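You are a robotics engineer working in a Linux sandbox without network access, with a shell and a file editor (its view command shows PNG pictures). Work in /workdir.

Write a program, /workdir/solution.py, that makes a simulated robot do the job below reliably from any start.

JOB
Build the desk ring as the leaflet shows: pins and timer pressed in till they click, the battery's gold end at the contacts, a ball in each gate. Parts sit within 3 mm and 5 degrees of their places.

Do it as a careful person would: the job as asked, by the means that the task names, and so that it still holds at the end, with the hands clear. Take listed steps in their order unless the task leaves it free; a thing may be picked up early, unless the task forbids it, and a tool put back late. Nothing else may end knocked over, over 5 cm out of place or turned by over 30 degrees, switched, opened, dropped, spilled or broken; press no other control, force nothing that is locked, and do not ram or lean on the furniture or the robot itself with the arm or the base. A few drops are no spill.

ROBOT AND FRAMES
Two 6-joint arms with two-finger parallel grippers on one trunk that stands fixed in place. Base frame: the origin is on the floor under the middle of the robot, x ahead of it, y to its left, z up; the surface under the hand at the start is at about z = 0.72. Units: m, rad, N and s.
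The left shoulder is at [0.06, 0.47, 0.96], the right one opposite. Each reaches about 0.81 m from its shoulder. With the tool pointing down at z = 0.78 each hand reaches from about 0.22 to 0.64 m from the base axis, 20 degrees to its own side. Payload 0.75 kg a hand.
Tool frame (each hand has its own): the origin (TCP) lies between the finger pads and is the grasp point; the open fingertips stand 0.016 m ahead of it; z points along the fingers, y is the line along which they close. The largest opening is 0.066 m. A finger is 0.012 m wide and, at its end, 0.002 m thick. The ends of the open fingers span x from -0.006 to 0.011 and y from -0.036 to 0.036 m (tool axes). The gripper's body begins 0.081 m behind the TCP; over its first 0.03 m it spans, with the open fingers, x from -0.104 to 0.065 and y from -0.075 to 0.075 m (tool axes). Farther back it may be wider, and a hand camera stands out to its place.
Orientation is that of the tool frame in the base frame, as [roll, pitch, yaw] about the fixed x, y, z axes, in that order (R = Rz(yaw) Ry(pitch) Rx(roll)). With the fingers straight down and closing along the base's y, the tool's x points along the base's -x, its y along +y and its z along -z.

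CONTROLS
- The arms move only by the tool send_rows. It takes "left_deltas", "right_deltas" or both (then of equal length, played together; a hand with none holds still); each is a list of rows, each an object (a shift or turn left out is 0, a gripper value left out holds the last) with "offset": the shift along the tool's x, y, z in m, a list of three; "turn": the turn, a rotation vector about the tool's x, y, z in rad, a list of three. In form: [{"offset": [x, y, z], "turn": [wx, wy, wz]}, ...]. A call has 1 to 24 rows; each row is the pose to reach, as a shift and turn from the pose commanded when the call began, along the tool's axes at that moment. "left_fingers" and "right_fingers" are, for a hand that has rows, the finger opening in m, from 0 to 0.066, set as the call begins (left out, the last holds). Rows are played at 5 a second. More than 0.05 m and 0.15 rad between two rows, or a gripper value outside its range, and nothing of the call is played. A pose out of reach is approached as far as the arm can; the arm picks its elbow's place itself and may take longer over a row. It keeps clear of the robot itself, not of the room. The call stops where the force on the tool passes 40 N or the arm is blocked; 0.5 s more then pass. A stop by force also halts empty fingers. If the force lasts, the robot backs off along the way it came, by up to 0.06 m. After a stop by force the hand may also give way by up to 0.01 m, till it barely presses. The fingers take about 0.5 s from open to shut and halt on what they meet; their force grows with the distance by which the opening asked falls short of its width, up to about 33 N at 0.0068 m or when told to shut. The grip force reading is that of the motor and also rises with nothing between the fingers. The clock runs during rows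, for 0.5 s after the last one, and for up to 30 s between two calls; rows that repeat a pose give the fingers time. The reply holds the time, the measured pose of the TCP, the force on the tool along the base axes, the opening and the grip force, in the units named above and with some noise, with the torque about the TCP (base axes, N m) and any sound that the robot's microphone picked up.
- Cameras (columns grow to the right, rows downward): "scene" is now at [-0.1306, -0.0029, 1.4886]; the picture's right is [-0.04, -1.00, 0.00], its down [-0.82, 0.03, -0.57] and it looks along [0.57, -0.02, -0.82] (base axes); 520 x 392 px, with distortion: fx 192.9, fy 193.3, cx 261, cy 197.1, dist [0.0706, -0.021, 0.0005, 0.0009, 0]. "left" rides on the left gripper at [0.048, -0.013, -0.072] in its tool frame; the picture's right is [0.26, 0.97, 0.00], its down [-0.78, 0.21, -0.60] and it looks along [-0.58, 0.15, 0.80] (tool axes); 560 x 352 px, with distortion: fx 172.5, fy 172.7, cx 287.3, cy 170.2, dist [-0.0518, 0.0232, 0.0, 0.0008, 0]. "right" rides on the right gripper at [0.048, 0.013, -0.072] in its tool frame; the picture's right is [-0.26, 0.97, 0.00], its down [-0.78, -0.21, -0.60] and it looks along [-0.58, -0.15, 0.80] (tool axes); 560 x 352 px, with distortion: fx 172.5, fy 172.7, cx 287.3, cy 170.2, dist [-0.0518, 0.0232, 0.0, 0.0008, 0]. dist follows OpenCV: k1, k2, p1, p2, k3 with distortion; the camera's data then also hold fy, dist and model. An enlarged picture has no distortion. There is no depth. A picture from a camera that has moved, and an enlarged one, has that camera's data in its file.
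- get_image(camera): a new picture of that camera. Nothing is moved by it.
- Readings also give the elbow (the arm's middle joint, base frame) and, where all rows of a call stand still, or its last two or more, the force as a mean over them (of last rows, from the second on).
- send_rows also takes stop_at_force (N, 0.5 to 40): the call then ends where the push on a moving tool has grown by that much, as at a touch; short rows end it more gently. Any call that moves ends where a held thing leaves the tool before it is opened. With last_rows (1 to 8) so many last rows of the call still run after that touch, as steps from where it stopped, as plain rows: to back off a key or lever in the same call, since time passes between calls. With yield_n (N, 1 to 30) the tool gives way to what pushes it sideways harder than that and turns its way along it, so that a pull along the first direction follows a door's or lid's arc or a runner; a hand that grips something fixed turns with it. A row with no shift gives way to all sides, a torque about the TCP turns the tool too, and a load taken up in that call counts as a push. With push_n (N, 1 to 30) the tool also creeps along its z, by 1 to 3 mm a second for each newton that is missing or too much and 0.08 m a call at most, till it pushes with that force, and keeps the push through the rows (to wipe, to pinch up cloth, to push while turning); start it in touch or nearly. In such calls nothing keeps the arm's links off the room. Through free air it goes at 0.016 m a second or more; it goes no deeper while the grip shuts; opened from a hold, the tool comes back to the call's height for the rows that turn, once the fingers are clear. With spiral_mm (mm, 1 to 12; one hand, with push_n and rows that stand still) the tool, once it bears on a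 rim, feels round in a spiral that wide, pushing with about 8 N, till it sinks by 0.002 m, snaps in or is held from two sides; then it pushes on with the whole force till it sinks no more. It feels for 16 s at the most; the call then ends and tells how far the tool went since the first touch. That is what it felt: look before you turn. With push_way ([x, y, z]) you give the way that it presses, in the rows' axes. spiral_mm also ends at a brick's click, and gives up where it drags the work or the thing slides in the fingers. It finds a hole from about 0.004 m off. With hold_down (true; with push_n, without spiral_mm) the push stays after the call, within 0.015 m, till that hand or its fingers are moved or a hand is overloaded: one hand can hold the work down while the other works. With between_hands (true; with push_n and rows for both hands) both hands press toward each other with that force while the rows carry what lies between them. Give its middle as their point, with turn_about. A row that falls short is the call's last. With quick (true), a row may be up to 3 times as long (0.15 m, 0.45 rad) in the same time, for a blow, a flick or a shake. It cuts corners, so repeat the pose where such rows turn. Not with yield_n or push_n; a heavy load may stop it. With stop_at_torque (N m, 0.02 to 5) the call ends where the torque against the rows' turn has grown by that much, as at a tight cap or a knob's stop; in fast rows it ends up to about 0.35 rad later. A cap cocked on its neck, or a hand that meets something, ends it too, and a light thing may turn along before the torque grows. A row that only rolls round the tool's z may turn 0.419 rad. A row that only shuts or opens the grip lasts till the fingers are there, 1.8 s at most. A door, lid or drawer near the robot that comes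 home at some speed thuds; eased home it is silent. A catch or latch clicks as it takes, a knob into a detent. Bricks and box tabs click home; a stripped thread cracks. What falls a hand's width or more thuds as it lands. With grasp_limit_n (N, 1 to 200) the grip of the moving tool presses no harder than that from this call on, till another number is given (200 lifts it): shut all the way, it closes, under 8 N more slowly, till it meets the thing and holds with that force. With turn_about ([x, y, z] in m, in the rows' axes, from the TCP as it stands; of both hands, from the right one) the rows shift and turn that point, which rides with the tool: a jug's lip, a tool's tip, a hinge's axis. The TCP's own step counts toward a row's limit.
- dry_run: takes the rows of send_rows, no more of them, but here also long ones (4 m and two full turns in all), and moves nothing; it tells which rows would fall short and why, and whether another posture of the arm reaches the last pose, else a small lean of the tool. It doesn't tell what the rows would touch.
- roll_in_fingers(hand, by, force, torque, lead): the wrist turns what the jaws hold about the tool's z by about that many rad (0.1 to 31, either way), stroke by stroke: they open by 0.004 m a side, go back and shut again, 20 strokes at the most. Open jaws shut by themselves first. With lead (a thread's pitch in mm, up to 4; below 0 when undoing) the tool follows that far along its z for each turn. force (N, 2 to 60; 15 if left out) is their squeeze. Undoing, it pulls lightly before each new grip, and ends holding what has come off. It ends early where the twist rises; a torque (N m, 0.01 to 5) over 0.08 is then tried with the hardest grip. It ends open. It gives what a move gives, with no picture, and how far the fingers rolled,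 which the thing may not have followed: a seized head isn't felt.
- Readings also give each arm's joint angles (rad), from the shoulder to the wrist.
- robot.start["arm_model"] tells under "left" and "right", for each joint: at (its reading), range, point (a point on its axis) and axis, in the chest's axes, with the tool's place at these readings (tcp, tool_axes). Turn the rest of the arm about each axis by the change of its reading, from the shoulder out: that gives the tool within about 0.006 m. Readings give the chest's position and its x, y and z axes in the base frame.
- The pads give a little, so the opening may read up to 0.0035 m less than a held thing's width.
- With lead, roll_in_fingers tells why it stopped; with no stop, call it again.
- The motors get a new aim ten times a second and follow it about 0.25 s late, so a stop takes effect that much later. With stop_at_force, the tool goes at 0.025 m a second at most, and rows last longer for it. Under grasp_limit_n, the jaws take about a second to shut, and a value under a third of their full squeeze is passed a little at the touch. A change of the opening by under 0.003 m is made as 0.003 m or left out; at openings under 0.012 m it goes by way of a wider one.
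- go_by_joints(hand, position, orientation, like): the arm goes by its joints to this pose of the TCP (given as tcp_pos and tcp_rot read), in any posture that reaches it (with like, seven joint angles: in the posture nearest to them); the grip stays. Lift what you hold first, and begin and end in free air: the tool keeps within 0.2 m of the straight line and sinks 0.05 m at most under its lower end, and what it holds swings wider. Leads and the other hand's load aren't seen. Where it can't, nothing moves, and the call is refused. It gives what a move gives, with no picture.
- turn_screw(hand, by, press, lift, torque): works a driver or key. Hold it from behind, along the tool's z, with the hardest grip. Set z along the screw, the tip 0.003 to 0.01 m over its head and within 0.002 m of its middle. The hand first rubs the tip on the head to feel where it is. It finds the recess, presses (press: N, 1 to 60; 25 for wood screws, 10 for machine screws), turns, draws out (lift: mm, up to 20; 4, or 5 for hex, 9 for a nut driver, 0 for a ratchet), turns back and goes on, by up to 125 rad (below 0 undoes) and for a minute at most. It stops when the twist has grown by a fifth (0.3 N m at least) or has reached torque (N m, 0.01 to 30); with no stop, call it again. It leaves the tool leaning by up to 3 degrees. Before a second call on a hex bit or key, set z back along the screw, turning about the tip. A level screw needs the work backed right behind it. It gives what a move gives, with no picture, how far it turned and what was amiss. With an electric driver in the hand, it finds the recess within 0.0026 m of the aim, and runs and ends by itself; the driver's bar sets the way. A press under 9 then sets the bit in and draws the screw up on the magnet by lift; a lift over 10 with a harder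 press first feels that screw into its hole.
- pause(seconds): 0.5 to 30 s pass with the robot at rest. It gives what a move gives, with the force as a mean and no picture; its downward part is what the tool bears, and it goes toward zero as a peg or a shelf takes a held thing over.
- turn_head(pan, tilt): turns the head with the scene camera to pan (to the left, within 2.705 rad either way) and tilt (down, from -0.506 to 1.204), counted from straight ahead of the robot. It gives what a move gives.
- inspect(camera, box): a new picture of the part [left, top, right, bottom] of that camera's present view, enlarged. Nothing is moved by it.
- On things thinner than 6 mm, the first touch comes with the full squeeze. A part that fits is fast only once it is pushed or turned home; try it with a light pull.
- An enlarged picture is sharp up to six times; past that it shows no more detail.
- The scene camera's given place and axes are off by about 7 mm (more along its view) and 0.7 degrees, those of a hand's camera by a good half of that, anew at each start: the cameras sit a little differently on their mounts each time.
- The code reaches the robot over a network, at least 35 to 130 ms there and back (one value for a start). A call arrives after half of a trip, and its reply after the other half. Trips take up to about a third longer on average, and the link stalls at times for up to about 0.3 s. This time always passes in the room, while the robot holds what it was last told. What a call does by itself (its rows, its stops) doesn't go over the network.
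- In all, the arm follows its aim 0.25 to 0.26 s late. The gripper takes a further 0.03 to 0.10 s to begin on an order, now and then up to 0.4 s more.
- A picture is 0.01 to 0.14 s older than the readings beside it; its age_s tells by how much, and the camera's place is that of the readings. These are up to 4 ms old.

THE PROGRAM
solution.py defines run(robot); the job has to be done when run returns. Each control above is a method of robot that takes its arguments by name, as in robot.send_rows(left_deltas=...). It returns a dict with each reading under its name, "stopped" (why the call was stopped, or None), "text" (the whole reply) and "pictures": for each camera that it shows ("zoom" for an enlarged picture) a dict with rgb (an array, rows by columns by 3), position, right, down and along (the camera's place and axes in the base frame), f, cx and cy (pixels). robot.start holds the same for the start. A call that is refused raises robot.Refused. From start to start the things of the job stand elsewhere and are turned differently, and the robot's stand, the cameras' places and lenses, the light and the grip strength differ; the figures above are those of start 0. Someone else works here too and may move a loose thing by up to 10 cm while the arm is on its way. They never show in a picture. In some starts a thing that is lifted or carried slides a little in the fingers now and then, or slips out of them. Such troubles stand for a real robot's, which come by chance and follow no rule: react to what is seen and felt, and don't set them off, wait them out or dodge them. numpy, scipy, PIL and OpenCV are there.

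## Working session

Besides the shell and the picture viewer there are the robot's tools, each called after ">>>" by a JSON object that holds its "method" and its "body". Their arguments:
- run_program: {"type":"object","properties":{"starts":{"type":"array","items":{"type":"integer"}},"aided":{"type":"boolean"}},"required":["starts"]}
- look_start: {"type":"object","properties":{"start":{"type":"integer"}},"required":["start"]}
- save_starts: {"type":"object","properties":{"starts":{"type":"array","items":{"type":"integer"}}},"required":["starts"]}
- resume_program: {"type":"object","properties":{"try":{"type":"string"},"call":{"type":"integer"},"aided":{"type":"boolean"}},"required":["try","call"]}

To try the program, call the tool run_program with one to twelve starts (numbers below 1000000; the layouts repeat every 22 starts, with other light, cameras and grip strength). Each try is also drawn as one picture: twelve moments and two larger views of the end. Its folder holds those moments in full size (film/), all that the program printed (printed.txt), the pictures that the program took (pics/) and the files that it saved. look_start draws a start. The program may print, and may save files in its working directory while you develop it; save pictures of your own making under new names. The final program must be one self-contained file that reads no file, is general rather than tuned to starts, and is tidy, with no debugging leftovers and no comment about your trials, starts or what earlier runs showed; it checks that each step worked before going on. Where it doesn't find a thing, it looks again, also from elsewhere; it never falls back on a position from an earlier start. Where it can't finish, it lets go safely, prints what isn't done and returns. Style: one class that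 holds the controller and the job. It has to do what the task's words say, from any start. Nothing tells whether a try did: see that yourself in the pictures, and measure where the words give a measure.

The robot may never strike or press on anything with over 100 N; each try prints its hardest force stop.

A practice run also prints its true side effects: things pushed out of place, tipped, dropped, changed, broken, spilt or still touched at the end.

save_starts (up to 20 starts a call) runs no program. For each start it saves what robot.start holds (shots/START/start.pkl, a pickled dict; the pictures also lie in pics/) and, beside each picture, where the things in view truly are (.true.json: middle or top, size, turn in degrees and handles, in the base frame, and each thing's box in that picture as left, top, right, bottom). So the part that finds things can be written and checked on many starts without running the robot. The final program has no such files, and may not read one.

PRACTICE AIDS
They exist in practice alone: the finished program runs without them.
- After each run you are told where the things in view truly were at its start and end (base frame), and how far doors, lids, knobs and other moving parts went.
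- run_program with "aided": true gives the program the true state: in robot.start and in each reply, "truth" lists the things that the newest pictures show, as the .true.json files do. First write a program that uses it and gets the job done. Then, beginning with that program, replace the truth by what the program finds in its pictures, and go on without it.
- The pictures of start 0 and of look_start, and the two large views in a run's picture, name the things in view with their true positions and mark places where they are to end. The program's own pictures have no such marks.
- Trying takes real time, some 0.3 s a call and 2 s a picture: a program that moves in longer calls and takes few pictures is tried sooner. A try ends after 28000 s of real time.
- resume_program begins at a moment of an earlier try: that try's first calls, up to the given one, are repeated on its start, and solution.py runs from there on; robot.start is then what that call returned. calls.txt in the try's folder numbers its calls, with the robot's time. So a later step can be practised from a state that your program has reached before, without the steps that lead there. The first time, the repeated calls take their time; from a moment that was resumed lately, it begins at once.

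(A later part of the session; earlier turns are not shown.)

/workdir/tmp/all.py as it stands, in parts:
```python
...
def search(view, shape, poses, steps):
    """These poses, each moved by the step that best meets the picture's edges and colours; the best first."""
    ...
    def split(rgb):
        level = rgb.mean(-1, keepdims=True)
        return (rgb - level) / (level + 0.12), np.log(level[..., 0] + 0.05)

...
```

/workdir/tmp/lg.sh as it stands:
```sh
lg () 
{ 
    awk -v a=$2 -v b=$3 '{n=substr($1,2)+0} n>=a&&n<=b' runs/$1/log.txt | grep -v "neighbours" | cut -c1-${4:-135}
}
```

>>> {"method": "run_program", "body": {"starts": [23,31,32,39,36], "aided": true}}

```text
start 23: the program ran to its end; ended at 1133 s after 627 calls; force stops 0; side effects: none; picture: runs/026_start23/film.png
truly, at the start (base frame, m): ring board middle [0.556, 0.105, 0.732], turned -83.0 degrees; coil block middle [0.66, -0.148, 0.743], turned -28.0 degrees; gate block middle [0.577, -0.123, 0.735], turned -81.0 degrees; coil block middle [0.69, -0.323, 0.743], turned -55.0 degrees; gate block middle [0.585, -0.272, 0.735], turned 146.0 degrees; grey ring curve middle [0.443, 0.363, 0.734], turned 90.0 degrees; green ring curve middle [0.546, 0.324, 0.734], turned -98.0 degrees; grey ring curve middle [0.654, 0.325, 0.734], turned 85.0 degrees; green ring curve middle [0.613, 0.526, 0.734], turned -108.0 degrees; runner ball middle [0.414, -0.1, 0.747], turned -89.0 degrees; runner ball middle [0.408, -0.173, 0.748], turned -28.0 degrees; battery pack middle [0.386, 0.547, 0.729], turned 108.0 degrees; ring pin middle [0.52, -0.095, 0.728], turned -97.0 degrees; ring pin middle [0.516, -0.162, 0.728], turned 131.0 degrees; ring pin middle [0.466, -0.171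, 0.74], turned -89.0 degrees; ring pin middle [0.581, -0.348, 0.728], turned -94.0 degrees
truly, at the end (base frame, m): ring board middle [0.456, 0.11, 0.732], turned -89.0 degrees; coil block middle [0.36, 0.108, 0.757], turned -89.0 degrees; gate block middle [0.455, 0.207, 0.749], turned -179.0 degrees; coil block middle [0.553, 0.112, 0.757], turned -89.0 degrees; gate block middle [0.458, 0.013, 0.748], turned -179.0 degrees; grey ring curve middle [0.538, 0.031, 0.748], turned -134.0 degrees; green ring curve middle [0.377, 0.028, 0.748], turned 136.0 degrees; grey ring curve middle [0.375, 0.189, 0.748], turned 46.0 degrees; green ring curve middle [0.536, 0.192, 0.748], turned -44.0 degrees; runner ball middle [0.413, -0.101, 0.747], turned -89.0 degrees; battery pack middle [0.423, 0.109, 0.743], turned -89.0 degrees; ring pin middle [0.354, 0.209, 0.742], turned 140.0 degrees; ring pin middle [0.558, 0.011, 0.742], turned -133.0 degrees; lap timer middle [0.488, 0.111, 0.748], turned -89.0 degrees
162 Looking again: the left arm was stopped in row 5 (left hand): the held thing left the tool; the commanded pose is now the measured one.
163 Looking again: the gate block has slipped out.
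552 Looking again: a ball is not where it was.
574 Looking again: no hand can get a ball to its place.
586 Looking again: no hand can get a ball to its place.
604 Looking again: no hand can get a ball to its place.
616 Looking again: no hand can get a ball to its place.
627 Looking again: no hand can get a ball to its place.
Not done: ball.
calls 627 cpu 230 MB 597 undone ['ball']

start 31: the program ran to its end; ended at 956 s after 521 calls; force stops 0; side effects: none; picture: runs/026_start31/film.png
truly, at the start (base frame, m): ring board middle [0.559, 0.0, 0.732], turned -93.0 degrees; coil block middle [0.761, -0.286, 0.743], turned -7.0 degrees; gate block middle [0.655, -0.339, 0.735], turned 121.0 degrees; coil block middle [0.569, -0.408, 0.743], turned 96.0 degrees; gate block middle [0.628, -0.218, 0.735], turned -174.0 degrees; grey ring curve middle [0.401, 0.218, 0.734], turned -155.0 degrees; green ring curve middle [0.546, 0.25, 0.734], turned -95.0 degrees; grey ring curve middle [0.662, 0.226, 0.734], turned 89.0 degrees; green ring curve middle [0.671, 0.376, 0.734], turned 178.0 degrees; runner ball middle [0.369, -0.185, 0.728], turned -162.0 degrees; runner ball middle [0.357, -0.266, 0.728], turned 156.0 degrees; battery pack middle [0.387, 0.022, 0.729], turned 162.0 degrees; ring pin middle [0.521, -0.202, 0.728], turned -77.0 degrees; ring pin middle [0.47, -0.233, 0.74], turned -90.0 degrees; ring pin middle [0.537, -0.287, 0.728], turned -18.0 degrees; ring pin middle [0.47, -0.329, 0.74], turned -90.0 degrees
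truly, at the end (base frame, m): ring board middle [0.457, 0.01, 0.732], turned -90.0 degrees; coil block middle [0.36, 0.009, 0.757], turned 91.0 degrees; gate block middle [0.456, 0.107, 0.749], turned -179.0 degrees; coil block middle [0.554, 0.011, 0.757], turned 90.0 degrees; gate block middle [0.459, -0.087, 0.749], turned -180.0 degrees; grey ring curve middle [0.539, -0.069, 0.748], turned -134.0 degrees; green ring curve middle [0.537, 0.092, 0.748], turned -44.0 degrees; grey ring curve middle [0.376, 0.09, 0.748], turned 45.0 degrees; green ring curve middle [0.377, -0.071, 0.748], turned 135.0 degrees; runner ball middle [0.456, 0.108, 0.76], turned 100.0 degrees; runner ball middle [0.459, -0.087, 0.76], turned -54.0 degrees; battery pack middle [0.424, 0.009, 0.743], turned -90.0 degrees; ring pin middle [0.557, 0.112, 0.742], turned 127.0 degrees; ring pin middle [0.358, -0.091, 0.742], turned -44.0 degrees; ring pin middle [0.356, 0.11, 0.742], turned -150.0 degrees; ring pin middle [0.559, -0.089, 0.742], turned 20.0 degrees
293 Looking again: the board is not where it was.
416 Looking again: a timer is not where it was.
The desk ring is built.
calls 521 cpu 178 MB 561 undone []

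start 32: the program ran to its end; ended at 1185 s after 644 calls; force stops 0; side effects: none; picture: runs/026_start32/film.png
truly, at the start (base frame, m): ring board middle [0.552, -0.009, 0.732], turned -88.0 degrees; coil block middle [0.647, -0.192, 0.743], turned -124.0 degrees; gate block middle [0.567, -0.2, 0.735], turned -87.0 degrees; coil block middle [0.572, -0.302, 0.743], turned -25.0 degrees; gate block middle [0.743, -0.272, 0.735], turned 179.0 degrees; grey ring curve middle [0.407, 0.223, 0.734], turned -72.0 degrees; green ring curve middle [0.552, 0.218, 0.734], turned -115.0 degrees; grey ring curve middle [0.692, 0.308, 0.734], turned 73.0 degrees; green ring curve middle [0.557, 0.396, 0.734], turned 71.0 degrees; runner ball middle [0.419, -0.178, 0.748], turned 5.0 degrees; runner ball middle [0.435, -0.268, 0.748], turned -19.0 degrees; battery pack middle [0.431, 0.418, 0.729], turned -89.0 degrees; ring pin middle [0.484, -0.187, 0.74], turned -95.0 degrees; ring pin middle [0.48, -0.234, 0.74], turned -95.0 degrees; ring pin middle [0.475, -0.282, 0.74], turned -95.0 degrees; ring pin middle [0.482, -0.45, 0.728], turned -17.0 degrees
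truly, at the end (base frame, m): ring board middle [0.456, -0.016, 0.732], turned -91.0 degrees; coil block middle [0.358, -0.014, 0.757], turned -91.0 degrees; gate block middle [0.457, 0.081, 0.749], turned 179.0 degrees; coil block middle [0.553, -0.018, 0.757], turned 89.0 degrees; gate block middle [0.454, -0.113, 0.749], turned 180.0 degrees; grey ring curve middle [0.535, -0.098, 0.748], turned -136.0 degrees; green ring curve middle [0.374, -0.095, 0.748], turned 134.0 degrees; grey ring curve middle [0.377, 0.066, 0.748], turned 44.0 degrees; green ring curve middle [0.538, 0.063, 0.748], turned -46.0 degrees; runner ball middle [0.416, -0.18, 0.748], turned 6.0 degrees; runner ball middle [0.433, -0.27, 0.748], turned -19.0 degrees; battery pack middle [0.431, 0.418, 0.729], turned -89.0 degrees; ring pin middle [0.554, -0.118, 0.748], turned -139.0 degrees; ring pin middle [0.353, -0.114, 0.749], turned 134.0 degrees; ring pin middle [0.562, 0.089, 0.751], turned -179.0 degrees; lap timer middle [0.369, -0.355, 0.731], turned 84.0 degrees
427 Looking again: a pin is not where it was.
444 Looking again: a pin is not where it was.
461 Looking again: a pin is not where it was.
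496 Looking again: a pin is not where it was.
512 Looking again: a pin is not where it was.
537 Looking again: a pin is not where it was.
553 Looking again: a pin is not where it was.
588 Looking again: a pin is not where it was.
603 Looking again: a pin is not where it was.
618 Looking again: a pin is not where it was.
643 Looking again: a pin is not where it was.
Not done: pin, timer, battery, ball.
calls 644 cpu 338 MB 602 undone ['pin', 'timer', 'battery', 'ball']

start 39: the program ran to its end; ended at 1068 s after 561 calls; force stops 0; side effects: none; picture: runs/026_start39/film.png
truly, at the start (base frame, m): ring board middle [0.5, -0.038, 0.732], turned -87.0 degrees; coil block middle [0.786, -0.377, 0.743], turned -147.0 degrees; gate block middle [0.693, -0.203, 0.735], turned 1.0 degrees; coil block middle [0.596, -0.398, 0.743], turned 177.0 degrees; gate block middle [0.683, -0.326, 0.735], turned -154.0 degrees; grey ring curve middle [0.41, 0.205, 0.734], turned -87.0 degrees; green ring curve middle [0.529, 0.196, 0.734], turned -115.0 degrees; grey ring curve middle [0.654, 0.175, 0.734], turned 85.0 degrees; green ring curve middle [0.432, 0.365, 0.734], turned 109.0 degrees; runner ball middle [0.379, -0.244, 0.728], turned 13.0 degrees; runner ball middle [0.382, -0.343, 0.728], turned -61.0 degrees; battery pack middle [0.585, 0.39, 0.729], turned -34.0 degrees; ring pin middle [0.47, -0.283, 0.74], turned -90.0 degrees; ring pin middle [0.47, -0.331, 0.74], turned -90.0 degrees; ring pin middle [0.514, -0.37, 0.728], turned -12.0 degrees; lap timer middle [0.415, -0.467, 0.734], turned 106.0 degrees
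truly, at the end (base frame, m): ring board middle [0.454, -0.041, 0.732], turned -90.0 degrees; coil block middle [0.357, -0.042, 0.757], turned -90.0 degrees; gate block middle [0.454, -0.139, 0.749], turned 0.0 degrees; coil block middle [0.551, -0.042, 0.757], turned 90.0 degrees; gate block middle [0.454, 0.055, 0.749], turned 180.0 degrees; grey ring curve middle [0.535, -0.122, 0.748], turned -135.0 degrees; green ring curve middle [0.374, -0.122, 0.748], turned 134.0 degrees; grey ring curve middle [0.374, 0.039, 0.748], turned 45.0 degrees; green ring curve middle [0.535, 0.038, 0.748], turned -45.0 degrees; runner ball middle [0.454, -0.139, 0.76], turned 103.0 degrees; battery pack middle [0.42, -0.041, 0.743], turned -91.0 degrees; ring pin middle [0.354, 0.059, 0.742], turned -166.0 degrees; ring pin middle [0.353, -0.142, 0.742], turned 161.0 degrees; ring pin middle [0.554, -0.142, 0.742], turned -122.0 degrees; lap timer middle [0.486, -0.042, 0.749], turned -90.0 degrees; pin holder middle [0.445, -0.325, 0.73], turned -90.0 degrees
286 Looking again: the pin has not found its hole.
536 Looking again: something is in the way of the right hand.
The desk ring is built.
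calls 561 cpu 206 MB 589 undone []

start 36: the program ran to its end; ended at 1112 s after 611 calls; force stops 0; side effects: none; picture: runs/026_start36/film.png
truly, at the start (base frame, m): ring board middle [0.456, 0.013, 0.732], turned -88.0 degrees; coil block middle [0.702, -0.246, 0.743], turned -8.0 degrees; gate block middle [0.457, -0.183, 0.735], turned -53.0 degrees; coil block middle [0.456, -0.445, 0.743], turned 123.0 degrees; gate block middle [0.495, -0.303, 0.735], turned -124.0 degrees; grey ring curve middle [0.326, 0.247, 0.734], turned -88.0 degrees; green ring curve middle [0.431, 0.241, 0.734], turned -99.0 degrees; grey ring curve middle [0.547, 0.24, 0.734], turned -92.0 degrees; green ring curve middle [0.521, 0.409, 0.734], turned -72.0 degrees; runner ball middle [0.287, -0.126, 0.728], turned 97.0 degrees; battery pack middle [0.313, 0.396, 0.729], turned 78.0 degrees; ring pin middle [0.337, -0.14, 0.728], turned 133.0 degrees; ring pin middle [0.37, -0.233, 0.74], turned -90.0 degrees; ring pin middle [0.37, -0.281, 0.74], turned -90.0 degrees; ring pin middle [0.419, -0.259, 0.728], turned 161.0 degrees; lap timer middle [0.276, -0.351, 0.736], turned -136.0 degrees
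truly, at the end (base frame, m): ring board middle [0.373, 0.018, 0.732], turned -89.0 degrees; coil block middle [0.276, 0.017, 0.757], turned 91.0 degrees; gate block middle [0.373, -0.079, 0.749], turned 1.0 degrees; coil block middle [0.469, 0.019, 0.757], turned 91.0 degrees; gate block middle [0.371, 0.115, 0.749], turned -179.0 degrees; grey ring curve middle [0.291, 0.098, 0.748], turned 46.0 degrees; green ring curve middle [0.452, 0.099, 0.748], turned -44.0 degrees; grey ring curve middle [0.454, -0.061, 0.748], turned -134.0 degrees; green ring curve middle [0.293, -0.063, 0.748], turned 135.0 degrees; runner ball middle [0.371, 0.115, 0.76], turned -4.0 degrees; battery pack middle [0.339, 0.017, 0.743], turned -89.0 degrees; ring pin middle [0.472, 0.12, 0.742], turned -121.0 degrees; ring pin middle [0.474, -0.081, 0.742], turned 119.0 degrees; ring pin middle [0.273, -0.084, 0.742], turned 154.0 degrees; ring pin middle [0.271, 0.117, 0.742], turned -94.0 degrees; lap timer middle [0.405, 0.018, 0.749], turned -89.0 degrees
70 Looking again: a coil block is not where it was.
299 Looking again: the right arm was stopped in row 4 (right hand): the held thing left the tool; the commanded pose is now the measured one.
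300 Looking again: the pin has slipped out.
450 Looking again: the pin did not click.
The desk ring is built.
calls 611 cpu 225 MB 530 undone []
```

```bash
cd /workdir && . tmp/lg.sh && lg 026_start23 535 590 170; echo ======; lg 026_start32 395 470 170
```

```text
[535 202s]   line approach [-2.2 -0.7 -1.5][-0.3  0.8  0.2] F [-1.6 -0.8 -3.3] w30.0 
[536 202s]   line approach [-0.4  1.6  2.4][0.4 0.2 0.4] F [0.4 0.  1.3] w30.0 
[538 202s]   line take [-2.4 -0.1 -2.1][0.  0.7 0.2] F [ 0.6  0.5 -2.7] w14.3 
[539 202s]   travel right [460.5  13.6 836.1] [-2.3  1.1 -1.4][-0.4  0.4  0.1]
[541 202s]   fit#206 > ball q0.77 n58 [ 0.1 -0.   0.1][-13.4  -0.2   0.1]
[541 203s]   fit#207 fixture board q0.62 n621 [1.  1.4 0.1][ 0.1 -0.2 -0.4]
[542 203s]   line approach [-3.4  0.8 -4.8][-0.5  0.8  0.2] F [1.8 1.4 0.9] w14.3 
[543 203s]   line insert [-3.3  0.5  0.7][-0.1  0.7  0.2] F [1.1 1.2 1.8] w14.3 None
[545 203s]   line let_go [-2.9  0.5 -3.2][-0.3  0.9  0.5] F [-1.7 -0.9 -1.8] w22.2 
[547 203s]   fit#208 > ball q0.91 n70 [-1.1 -0.7 -1. ][ 0.2 -0.1  0.5]
[547 203s]   fit#209 fixture board q0.60 n775 [-0.6 -0.3 -0. ][ 0.  -0.2 -0. ]
[547 203s] PUT ball seat 1 [-0.4 -0.5 -1. ][0.2 0.1 0.6]
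[547 204s] LEG ball left cost 4.8 from [420.5 -92.5 748. ] tilt 30 w 16.0 hold [ 0.  0. 13.] skew [0. 0. 0.] to [458.3 213.3 763.9]
[548 204s]   travel right [ 300. -600. 1030.] [-0.1 -1.3 -5.2][0.6 1.1 0.3]
[550 204s]   travel left [415.3 -88.5 819.2] [ 0.3  1.1 -2.7][0.4 0.  0.3]
[552 204s]   fit#210 > ball q0.35 n78 [-1.  -2.7 -0.3][ 0.  -0.  -0.7]
[552 204s]   fit#211 > ball q0.43 n52 [-1.3 -2.4 -0. ][0.6 1.  1.1]
[552 205s]   fit#212 > ball q0.45 n78 [-1.  -2.9 -0.1][-0.9  0.4  0.4]
[552 205s]   fit#213 > ball q0.21 n78 [-0.7 -0.5 -0. ][ 0.  -0.1  0.1]
[552 205s]   fit#214 > ball q0.21 n78 [-1.4 -3.5  0. ][-0.5  0.9 -0.3]
[552 205s] TROUBLE a ball is not where it was 
[554 205s]   travel left [ 300.  600. 1030.] [ 2.6  0.4 -5.8][-0.3  0.8 -0.2]
[565 208s] SURVEY edge 0.347 board [459.2 116.3] -89 missing [] [('ball', 414, -95, 748)]
[565 208s] LEG ball left cost 4.9 from [414.  -94.7 748. ] tilt 30 w 16.0 hold [ 0.  0. 13.] skew [0. 0. 0.] to [458.3 213.3 763.9]
[567 208s]   travel left [410.7 -89.1 819.2] [-4.1 -2.1 -2.8][-0. -0.  0.]
[569 209s]   fit#215 > ball q0.42 n93 [ 4.8  0.5 -0.6][ 0.   0.2 -1.1]
[569 209s]   fit#216 > ball q0.60 n46 [ 8.7 -3.   0.1][ 0.8  2.7 -0. ]
[569 209s]   fit#217 > ball q0.70 n82 [ 6.6 -1.1 -0.5][1.7 2.3 1.5]
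[569 209s]   fit#218 > ball q0.26 n90 [ 1.6  2.6 -0.1][-2.1  1.4 -2.1]
[569 209s]   fit#219 > ball q0.21 n94 [-0.9  3.9 -0.1][-1.8 -0.4 -0.2]
[571 210s]   travel left [ 300.  600. 1030.] [ 1.8  2.  -5.1][-0.4  0.9  0. ]
[572 211s]   travel right [420.5 -95.8 812. ] [-3.5  2.2  2.7][ 0.3  0.5 -0.1]
[574 211s]   fit#221 > ball q0.50 n84 [-6.9  2.4 -0.4][-0.1 -0.1  1.7]
[574 211s]   fit#222 > ball q0.00 n0 [0. 0. 0.][0. 0. 0.]
[574 211s]   fit#223 > ball q0.34 n50 [-7.1  3.3  0.1][-1.9  0.4  0.6]
[574 211s]   fit#224 > ball q0.43 n90 [-6.3  1.5 -0.4][-1.2 -0.7  2. ]
[574 212s]   fit#225 > ball q0.21 n84 [-6.1 -1.2 -0. ][ 2.1 -0.8  0.5]
[574 212s] PUT ball seat None [ -46.6 -112.7  -18.8][ -69.2   16.6 -156.8]
[574 213s] TROUBLE no hand can get a ball to its place 
[575 213s]   travel right [ 300. -600. 1030.] [ 0.8 -1.4 -4.2][0.5 1.3 0.2]
[586 215s] SURVEY edge 0.347 board [459.2 116.3] -89 missing [] [('ball', 414, -93, 743)]
[586 216s] TROUBLE no hand can get a ball to its place 
======
[395 187s]   line approach [ 0.2  0.2 -0.5][-0.1  0.  -0.1] F [1.1 0.8 0.9] w29.6 
[397 187s]   line take [-1.3 -0.1 -3.5][-0.1  0.2  0.1] F [ 0.1  0.5 -3.2] w14.6 
[399 187s]   travel right [ 470.  -383.1  819.9] [-0.1 -0.1 -2.3][ 0.   0.2 -0. ]
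[401 187s]   fit#144 > pin q0.77 n134 [ 0.   0.6 -0. ][-0.3 -0.   0.2]
[401 188s]   fit#145 fixture tray q0.83 n447 [ 0.4 -0.5 -0. ][ 0.  -0.   0.1]
[402 188s]   line approach [0.8 0.3 0.2][-0.1 -0.1 -0.1] F [0.6 0.4 0.9] w14.6 
[403 188s]   line put [-0.2 -0.1 -0.9][-0.1  0.  -0. ] F [ 1.  -0.7  3.7] w14.6 [-0.  -0.  -1.5]
[405 188s]   line let_go [-1.1 -0.2 -2.1][-0.1  0.2  0.1] F [-0.8  0.7 -3.1] w29.6 
[407 188s]   fit#146 > pin q0.70 n186 [-0.7 -0.4 -0.2][ 0.5 -0.3 -0.1]
[407 189s]   fit#147 > pin q0.35 n201 [-0.8  0.4 -0.6][-0.8 -0.2 -0.7]
[407 189s] PUT pin seat None [ -90.1 -248.3    7.1][90.5 -0.7  0.8]
[407 195s] LEG pin right cost 14.2 from [ 469.9 -359.5  747.8] tilt 38 w 15.6 hold [-9.5  0.  35.8] skew [0. 0. 0.] to [562.4  73.4 732.1]
[409 195s]   travel right [ 469.5 -395.4  817. ] [ 0.8 -0.1  0.8][-0.1 -0.4  0.3]
[411 196s]   fit#149 > pin q0.66 n185 [0.7 1.3 0.3][1.4 0.5 0. ]
[411 196s]   fit#150 > pin q0.32 n192 [ 0.6  1.8 -0.8][-0.4  0.4  0.3]
[412 197s]   line approach [-0.6 -0.5  0.3][-0.   0.   0.3] F [-5.4  1.   4.2] w29.4 
[414 197s]   line take [-2.2 -0.5 -2.8][0.  0.4 0.4] F [ 0.1  0.6 -1.9] w14.6 
[415 197s]   travel right [555.6  66.7 827.9] [-1.7 -1.1 -4.2][-0.5  0.1 -0. ]
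[417 197s]   fit#152 > pin q0.78 n147 [ 0.   0.  -0.1][ 1.1 -0.8  0. ]
[417 198s]   fit#153 fixture board q0.71 n365 [ 6.  -1.5  0.5][-0.  -0.  -0.1]
[418 198s]   line approach [-2.6 -1.5 -3.7][-0.3  0.4  0.1] F [-6.  -5.5  1.9] w14.6 
[419 198s]   line insert [-0.3  1.3  6.2][ 0.4 -0.6  0. ] F [-3.6 -2.8  4.8] w14.6 None
[420 198s]   !! send_rows False right hand out of reach, approached as far as the arm can: row 2 (row 2: joint 2 at its end (1 is at the shoulder); short by 0.0 m and 0.0
[423 198s]   fit#154 > pin q0.85 n37 [0.1 0.1 0. ][-4.4  4.7 -0. ]
[423 198s]   fit#155 fixture board q0.55 n520 [-1.4  0.   1.4][-0.3 -0.2 -0.1]
[423 198s] PUT pin seat held [ 1.1  1.6 11.6][-3.5  4.2  0.3]
[425 198s]   line let_go [-2.3 -2.4 -7.2][-0.4  0.6 -0. ] F [ 5.7  6.6 -2.7] w25.6 
[427 199s]   fit#156 > pin q0.15 n151 [0.8 3.4 0. ][-1.7 -1.4  3.1]
[427 200s]   fit#157 > pin q0.18 n116 [-1.6 -0.2  0. ][-2.4 -0.4  0.5]
[427 200s]   fit#158 > pin q0.32 n145 [6.7 6.8 0.5][-7.7 -1.7  5.9]
[427 201s]   fit#159 > pin q0.18 n148 [-4.9 -0.8 -0.3][-2.2 -3.2 -1.8]
[427 201s]   fit#160 > pin q0.25 n160 [-1.   1.  -0.1][-4.5 -4.2 -0.8]
[427 201s] TROUBLE a pin is not where it was 
[429 202s]   travel right [ 300. -600. 1030.] [ 1.9 -0.5 -5. ][0.5 0.9 0.1]
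[440 208s] SURVEY edge 0.35 board [465.3 -27.5] -91 missing [] [('batt', 435, 408, 720), ('pin', 367, 71, 727), ('pin', 363, -126, 733), ('pin', 564, -130, 732), ('ball',
[442 208s]   travel left [566.7  81.5 815.5] [-0.1  0.1 -2.4][-0.   0.1 -0.2]
[444 209s]   fit#161 > pin q0.12 n192 [-9.1  0.1 -0. ][ 0.  -0.   7.3]
[444 210s]   fit#162 > pin q0.09 n196 [-6.1  1.2  0.1][ 0.2 -0.2 -3.8]
[444 210s]   fit#163 > pin q0.13 n152 [-9.4 -1.8 -0.1][-0.9 -0.5 11.7]
[444 211s]   fit#164 > pin q0.14 n192 [-8.8  0.5  0. ][-0.   0.2  8.2]
[444 212s]   fit#165 > pin q0.16 n190 [-9.2 -2.8 -0.1][ 1.1 -1.4 11.8]
[444 212s]   fit#166 > pin q0.16 n186 [-8.8 -2.5 -0.1][ 4.2 -5.6 12.3]
[444 213s]   fit#167 > pin q0.12 n182 [-7.3 -0.2 -0.1][ 1.9 -2.7 -9.7]
[444 214s]   fit#168 > pin q0.11 n196 [-6.6 -0.1  0. ][ 1.2 -3.7 -9.5]
[444 214s]   fit#169 > pin q0.09 n208 [-5.5  1.5 -0.1][ 2.6 -5.1 -4.5]
[444 215s]   fit#170 > pin q0.10 n208 [-4.9  2.1 -0. ][ 3.8 -6.3 -3.7]
[444 215s] TROUBLE a pin is not where it was 
[446 215s]   travel left [ 300.  600. 1030.] [ 2.6 -0.  -3.3][-0.5  0.8 -0.1]
[457 220s] SURVEY edge 0.35 board [465.3 -27.5] -91 missing [] [('batt', 435, 408, 720), ('pin', 367, 71, 727), ('pin', 363, -126, 733), ('pin', 564, -130, 732), ('ball',
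[459 220s]   travel left [569.3  84.9 815.5] [ 0.9 -1.3 -3.3][ 0.1  0.1 -0.3]
[461 220s]   fit#171 > pin q0.16 n166 [ 1.4 -2.4 -0.2][ 0.3 -0.6  1. ]
[461 221s]   fit#172 > pin q0.09 n192 [-7.4 -0.4 -0.1][ -0.   -0.1 -14.3]
[461 222s]   fit#173 > pin q0.14 n133 [-10.    1.3   0. ][-0.2 -0.4 15.6]
[461 222s]   fit#174 > pin q0.17 n168 [ 0.6 -2.2  0.1][-1.   1.1  1.8]
[461 223s]   fit#175 > pin q0.15 n166 [ 1.9 -1.6 -0.1][ 0.7 -1.9  4.5]
[461 224s]   fit#176 > pin q0.13 n192 [-3.5 -7.  -0. ][ -0.1  -0.4 -13.6]
[461 224s]   fit#177 > pin q0.13 n179 [-9.1  2.8 -0.1][ 0.2 -2.8 -1.1]
[461 225s]   fit#178 > pin q0.12 n194 [-6.6 -0.8  0. ][ 1.  -1.2 13.7]
[461 225s]   fit#179 > pin q0.11 n196 [-10.1  -9.6  -0. ][  1.9  -3.2 -13.4]
[461 226s]   fit#180 > pin q0.11 n192 [-7.3 -4.8  0.2][  0.3  -3.2 -10.9]
[461 226s] TROUBLE a pin is not where it was 
[463 226s]   travel left [ 300.  600. 1030.] [ 1.9  0.7 -4.8][-0.5  0.5  0.4]
```

View /workdir/tmp/m2.png

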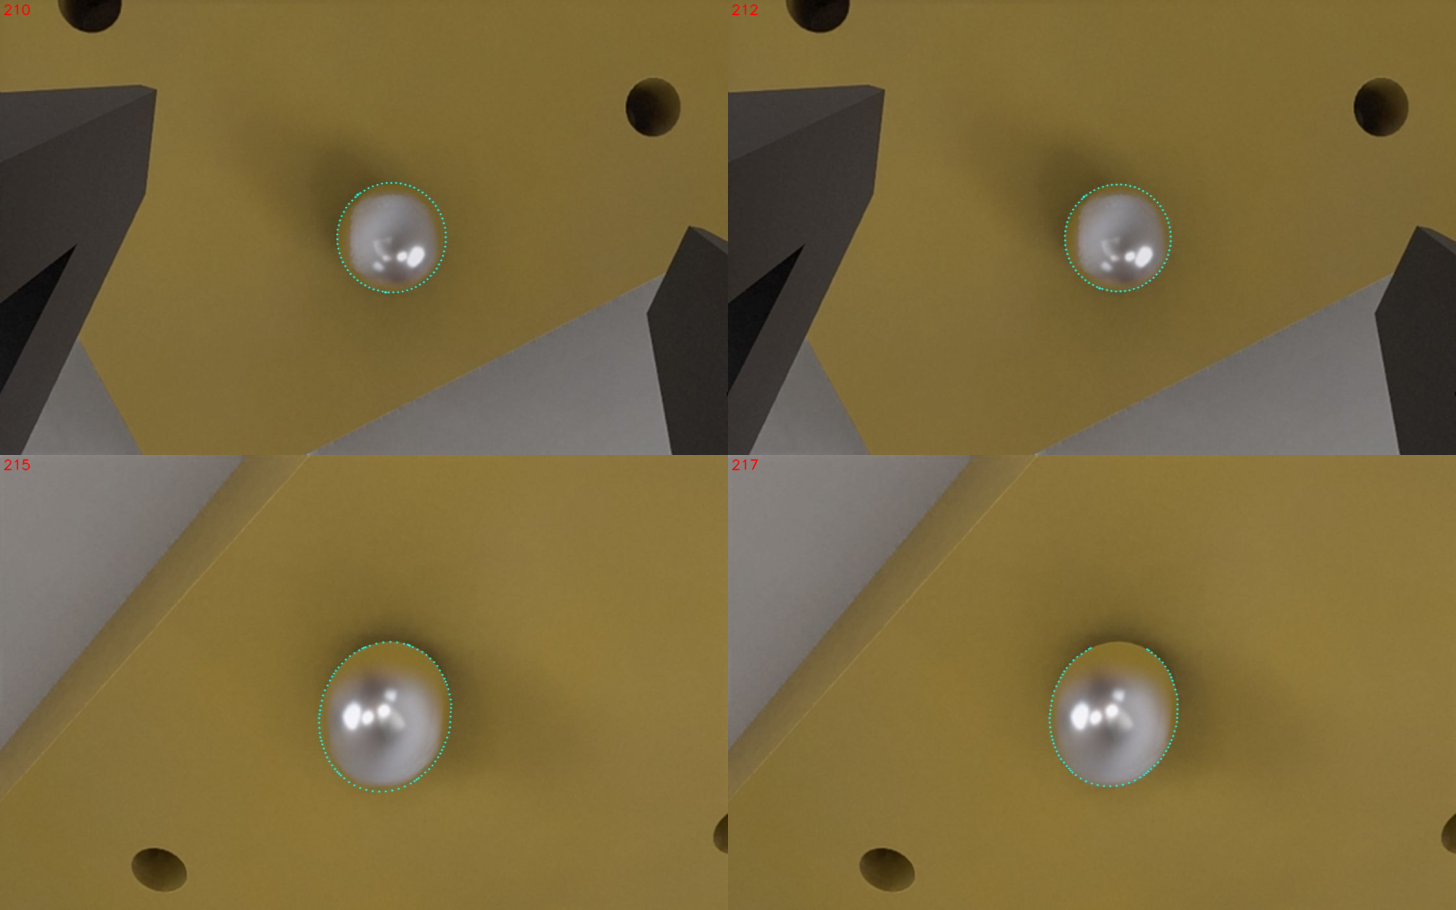

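View /workdir/tmp/m.png

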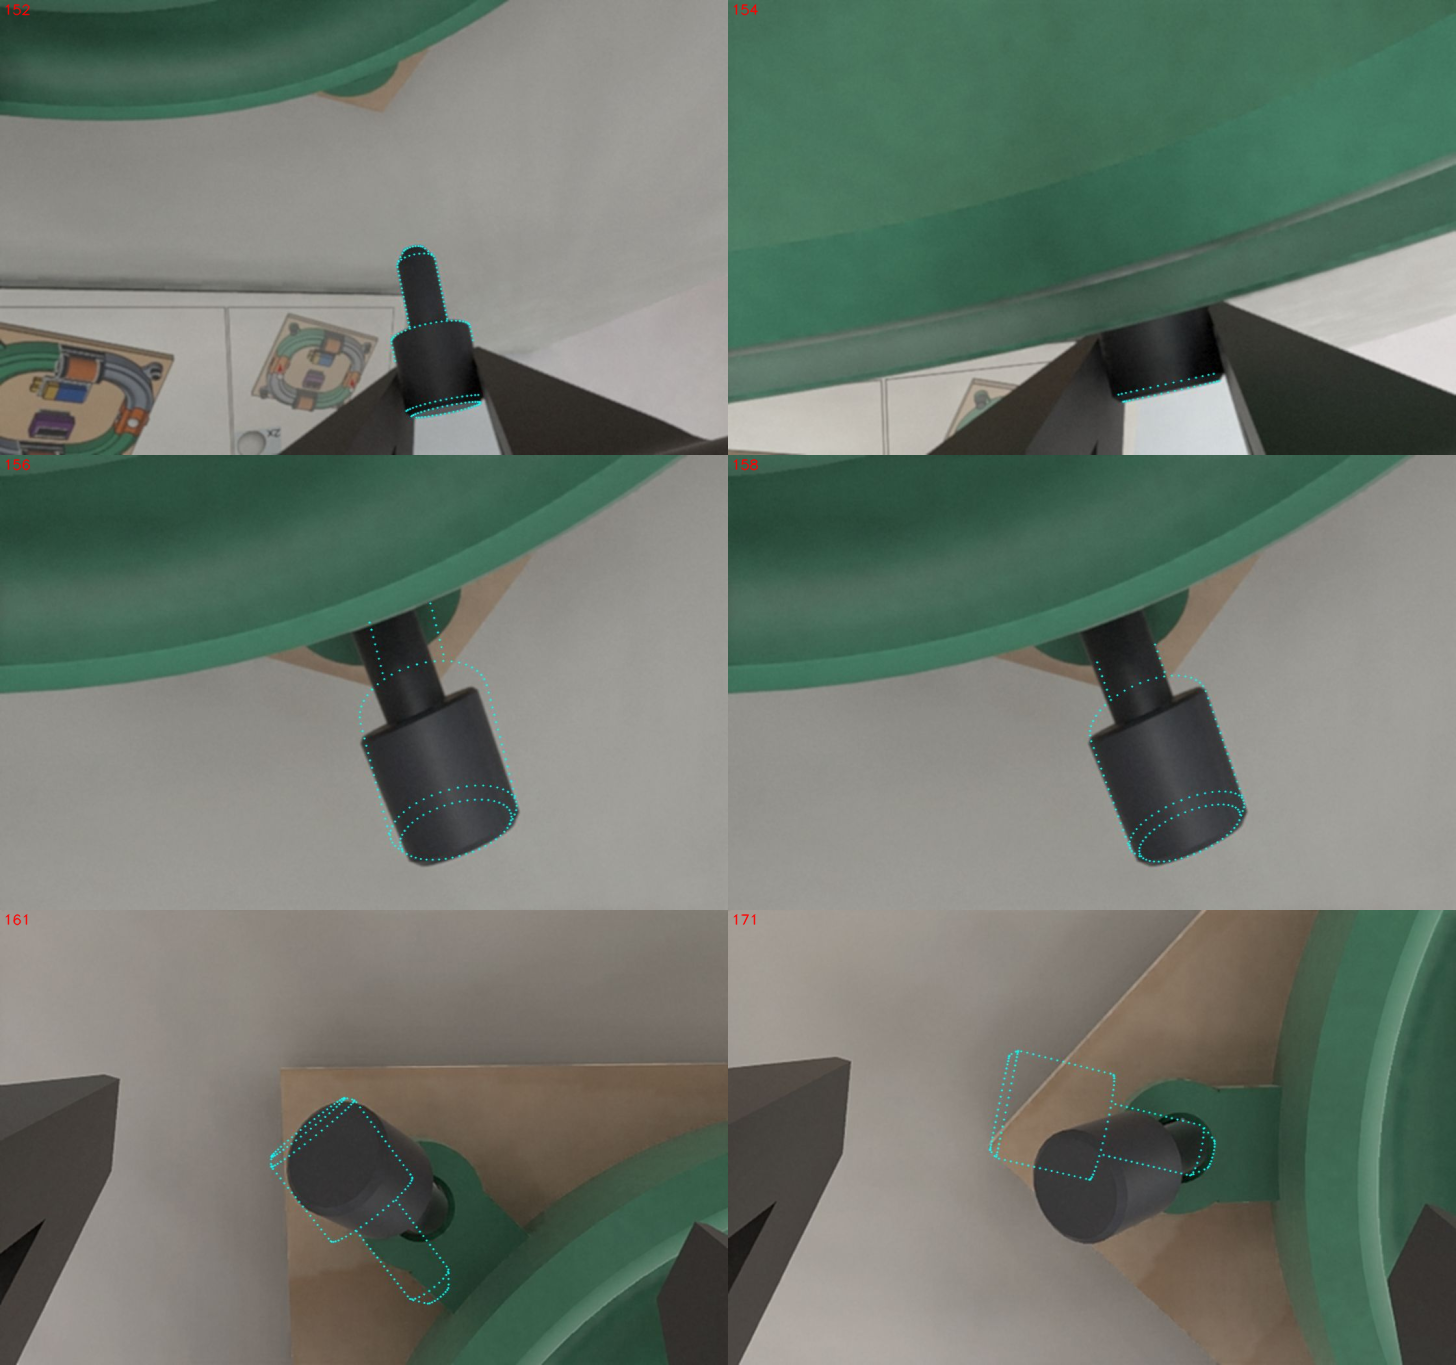

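```bash
cd /workdir && cat > tmp/pins.py <<'E'
import sys,glob,re
for d in sorted(sum((glob.glob(f'/workdir/runs/{a}*') for a in sys.argv[1:]),[])):
    L=open(d+'/log.txt').read().split('\n'); leg=None; out=None
    for l in L:
        t=re.sub(r' +',' ',l.split('] ',1)[-1]).strip()
        if 'LEG' in l:
            if out and ('held' in out or 'ins' in out): print(out)
            m=re.search(r'LEG pin (\w)\w+ cost ([\d.]+).* tilt (\d+) w ([\d.]+).* to \[(.*)\]',t); out=f"{d[-2:]} {l.split()[0][1:]} {m[1]}{m[2]} t{m[3]} [{m[5]}]" if m else None
        elif out is None: continue
        elif 'line approach' in t: ap=t.split('[')[1][:-1]
        elif 'line insert' in t: out+=f" ap[{ap}] ins[{t.split('[')[1]} F{t.split('F ')[1].split(' w')[0].split()[-1]}"
        elif '!!' in t: out+=' SP'+('!' if 'out of reach' in t else '')
        elif 'PUT pin seat held' in t: out+=' held['+t.split('[')[1]
        elif 'PUT pin' in t and 'ins' in out: out+=' put'+t.split('seat ')[1].split('][')[0]+']'
        elif 'TROUBLE' in t and len(out)<200: out+=' TR'
    if out and 'ins' in out: print(out)
E
python tmp/pins.py 025 026 | cut -c1-230
```

```text
22 198 r3.6 t30 [521.6 46.8 732.1] ap[-0.6 1.2 -3.2] ins[0.9 1.4 3.7] F6.4] SP held[-0. 0.7 5.4] put1 [-1.1 -0.6 6.3]
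22 219 r0.3 t0 [320.7 52. 732.1] ap[-0.8 0.2 -0.8] ins[-0.3 0.3 1.1] F4.7] held[-0.2 0.7 8.8] put2 [-0.6 0.5 9.1]
22 237 r0.1 t0 [ 318.3 -151.3 732.1] ap[-0.1 0.6 0.7] ins[-0. -0.1 1.3] F2.6] held[-0.7 -0.1 10.9] put3 [-0.4 -0.2 9.8]
22 290 r6.1 t46 [ 517.9 -153.6 732.1] ap[ 0.1 0.5 -0.5] ins[-0.2 0.8 3.9] F6.4] SP held[-0.3 0.6 7. ] put0 [0.3 0.2 6.8] SP SP SP SP
23 294 r5.0 t0 [360.3 13.5 732.1] ap[-0.2 -0. -1.6] ins[ 0.1 -0.2 0.5] F3.8] held[0.4 0.2 9.3] put3 [0.4 0. 9.7]
23 329 r9.3 t39 [559.4 16.3 732.1] ap[-2.1 -1. -3.7] ins[0.6 1.2 5.3] F4.7] SP held[0.3 1.5 7.2] put0 [0.4 0.4 8.2]
23 400 l8.7 t30 [357.2 217.3 732.1] ap[-1. 0.7 -0.5] ins[-0.6 -0.2 3.4] F8.2] SP held[-0.7 -0.2 5. ] put2 [-0.5 -1.6 4.8]
24 281 r5.1 t0 [349.1 18.2 732.1] ap[-0.7 -0.3 -1.7] ins[-0.1 -0.8 -0.3] F4.8] held[ 0.7 -0.5 8.5] put3 [ 0.2 -0.2 8.9]
24 300 r7.6 t37 [547.3 23.6 732.1] ap[-0.2 0.2 -2.8] ins[-0. -0.2 0.2] F3.8] held[0.8 1.8 8.1] put0 [0.4 1.8 8.7]
24 318 l6.5 t45 [545.1 222.5 732.1] ap[-0.3 0.6 -2.8] ins[ 1.1 -0.4 7.2] F10.1] SP held[ 4.4 15.2 -8.1] TR
24 352 l0.5 t7 [543.7 223.4 732.1] ap[-0.1 0.3 0. ] ins[ 0.3 -0.2 1.4] F3.9] held[-0.1 1.4 10.1] put1 [ 0.1 1.5 10.4]
24 385 l8.1 t38 [344.6 218.1 732.1] ap[-0.2 0.2 0.3] ins[-0.5 -0.7 1.5] F3.5] held[-0.1 -0.6 9.3] put2 [ 0.2 -0.6 8.9] SP SP SP SP
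33 262 r4.8 t0 [348.5 13.2 732.1] ap[-0.5 -0.3 -0.8] ins[-0.3 -0.4 -0.2] F7.1] held[-0.1 -0.1 7.5] put3 [ 0. -0. 7.4]
33 281 r6.9 t0 [461.2 -96.9 722.6] ap[-0.5 -0.4 -0.5] ins[ 0.1 -0.3 -0.3] F1.3] putNone [ -88. -114.6 -0.2]
33 296 l4.6 t30 [549.8 17.7 732.1] ap[-0.5 0.5 -1.2] ins[-0.6 0.4 -0.1] F5.1] held[-0.4 -0.3 7.8] put0 [-0.5 0.3 8.2]
33 332 l7.9 t38 [345.9 213.5 732.1] ap[0.5 1. 0. ] ins[ 0. -0.1 2. ] F3.9] SP put2 [0. 0.3 1.6]
33 370 l6.6 t31 [549.3 215. 732.1] ap[ 0.3 1.2 -3.8] ins[1.2 0.2 3.7] F] SP held[ 0.2 -0.1 5.8] put1 [-0. 0.6 6.2] SP SP SP
23 262 r5.1 t0 [362. 12.2 732.1] ap[-2.2 0.1 -2.5] ins[-1.9 0.4 2.7] F6.8] SP held[0.1 0.2 3.4] put3 [0.5 0.1 3.9]
23 300 r10.2 t39 [560.2 17.6 732.1] ap[-2.1 -0.9 -3. ] ins[0.6 0.7 5.1] F6.8] SP held[0.5 1.4 7.4] put0 [ 0.4 -0.5 8.1]
23 358 l8.7 t46 [358.4 217. 732.1] ap[ 1.4 -0.5 0.6] ins[ 2.2 -2.4 5.8] F16.1] SP held[-0.4 -0.6 5.4] put2 [-0.3 0.5 5.9]
23 397 l6.9 t45 [559.9 217.1 732.1] ap[-1. 0.4 -0.1] ins[ 0.7 -0.6 3.6] F6.4] SP held[ 0.1 -0.4 6.4] put1 [ 0.1 -0.6 6.5] SP SP SP SP
31 228 r5.2 t23 [563. -88.1 732.1] ap[-1. 2.4 -2.3] ins[ 0.1 1.4 -0.2] F6.4] held[-0.1 0.4 7.6] put0 [0.4 1.7 8.4]
31 249 r7.3 t0 [360.1 -94.8 732.1] ap[-1.8 1.9 -1.3] ins[-0.4 0.8 -0.1] F3.2] held[-0.9 -0.1 8.8] put3 [-0.8 -0.1 8.8]
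31 283 r13.5 t46 [354.2 110.5 732.1] TR ap[ 1. -0.7 0.2] ins[-0.6 0.1 -0.3] F3.2] held[0.1 0.5 7.6] put2 [ 0.1 -0. 7.7]
31 350 l7.8 t46 [555.3 114.8 732.1] ap[-0.3 0.4 -1.2] ins[ 1.7 -0.7 2.7] F3.9] SP held[0.3 0.9 6.2] put1 [-0.2 0.2 6.9] SP SP SP SP
32 245 r11.6 t23 [362.2 74.5 732.1] ap[ 0.6 1.2 -0.9] ins[-0.4 0.1 3.8] F7.9] SP held[ 0.9 -0.3 4. ] put2 [ 0.4 -1.7 2.9]
32 268 r11.0 t0 [ 362.1 -122.8 732.1] ap[-0. -0.3 0.6] ins[0.7 0.6 0.8] F] held[0.6 0.6 8.8] put3 [-0.4 0.7 8.6]
32 287 r2.2 t15 [ 559.7 -124.4 732.1] ap[ 0.8 1.2 -1.7] ins[-0.3 0.4 0.4] F5.1] held[0.3 0.1 7.4] put0 [0. 0.1 8.2]
32 407 r14.2 t38 [562.4 73.4 732.1] ap[-2.6 -1.5 -3.7] ins[-0.3 1.3 6.2] F4.8] SP! held[ 1.1 1.6 11.6] TR TR TR TR TR TR TR
36 236 r0.4 t0 [474.2 -89.2 732.1] ap[-0.4 0.2 -0.4] ins[0.5 1.4 5.4] F7.3] SP held[-0.2 0.8 6.9] put0 [0.1 0.6 7. ]
36 255 r0.2 t0 [271.8 -93.5 732.1] ap[ 0.3 1.6 -1.1] ins[1.1 0.5 2.9] F6.7] SP held[-0.8 0.4 5.5] put3 [-0.6 0.1 6.4]
36 350 r9.8 t46 [ 365.7 -339.1 722.8] ap[ 1.3 -0.4 1.3] ins[ 0.6 0.4 -0.8] F1.4] putNone [ 91.4 -245.4 -0.5]
36 366 r2.4 t15 [269.1 108.8 732.1] ap[-1.2 0.4 -1.2] ins[-0.5 0.2 0.7] F3.6] held[-0.1 0.4 8.5] put2 [-0.1 0.4 8.5]
36 399 r8.1 t45 [471.5 113. 732.1] ap[ 0.6 -0.5 -2.9] ins[1.1 1.6 3.9] F5.4] SP held[-0.1 0. 5.6] put1 [-0.6 -0.3 5.8] SP SP TR SP SP
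39 270 r10.6 t45 [573.9 43.6 732.1] ap[-2.5 -0.9 -2.6] ins[0.5 0.5 5.7] F6.6] SP! held[5.3 6.6 8.1] TR ap[-0.2 -0.5 -1. ] ins[0.9 1.1 1.8] F4.9] held[ 0.3 0.4 10.2] put3 [-0.6 0.4 9.7]
39 313 r8.2 t15 [372.7 44.1 732.1] ap[1. 1.2 0.1] ins[ 0.3 -0.1 4.8] F6.1] SP held[0.3 0.6 6.2] put2 [0.3 0.2 6.2]
39 348 r11.6 t46 [574.9 45.7 732.1] ap[-1.7 -1.8 -2.3] ins[-1.1 -0.2 -0. ] F2.7] held[0.1 0.2 8.4] put1 [-0.6 -0.1 8.5]
39 402 r6.9 t38 [ 575.6 -158.9 732.1] ap[-0.6 0.2 -1.3] ins[0.4 0.4 7.1] F10.1] SP held[0.3 0.6 5.3] put0 [ 0.7 -0.3 5.8] SP SP SP SP
```

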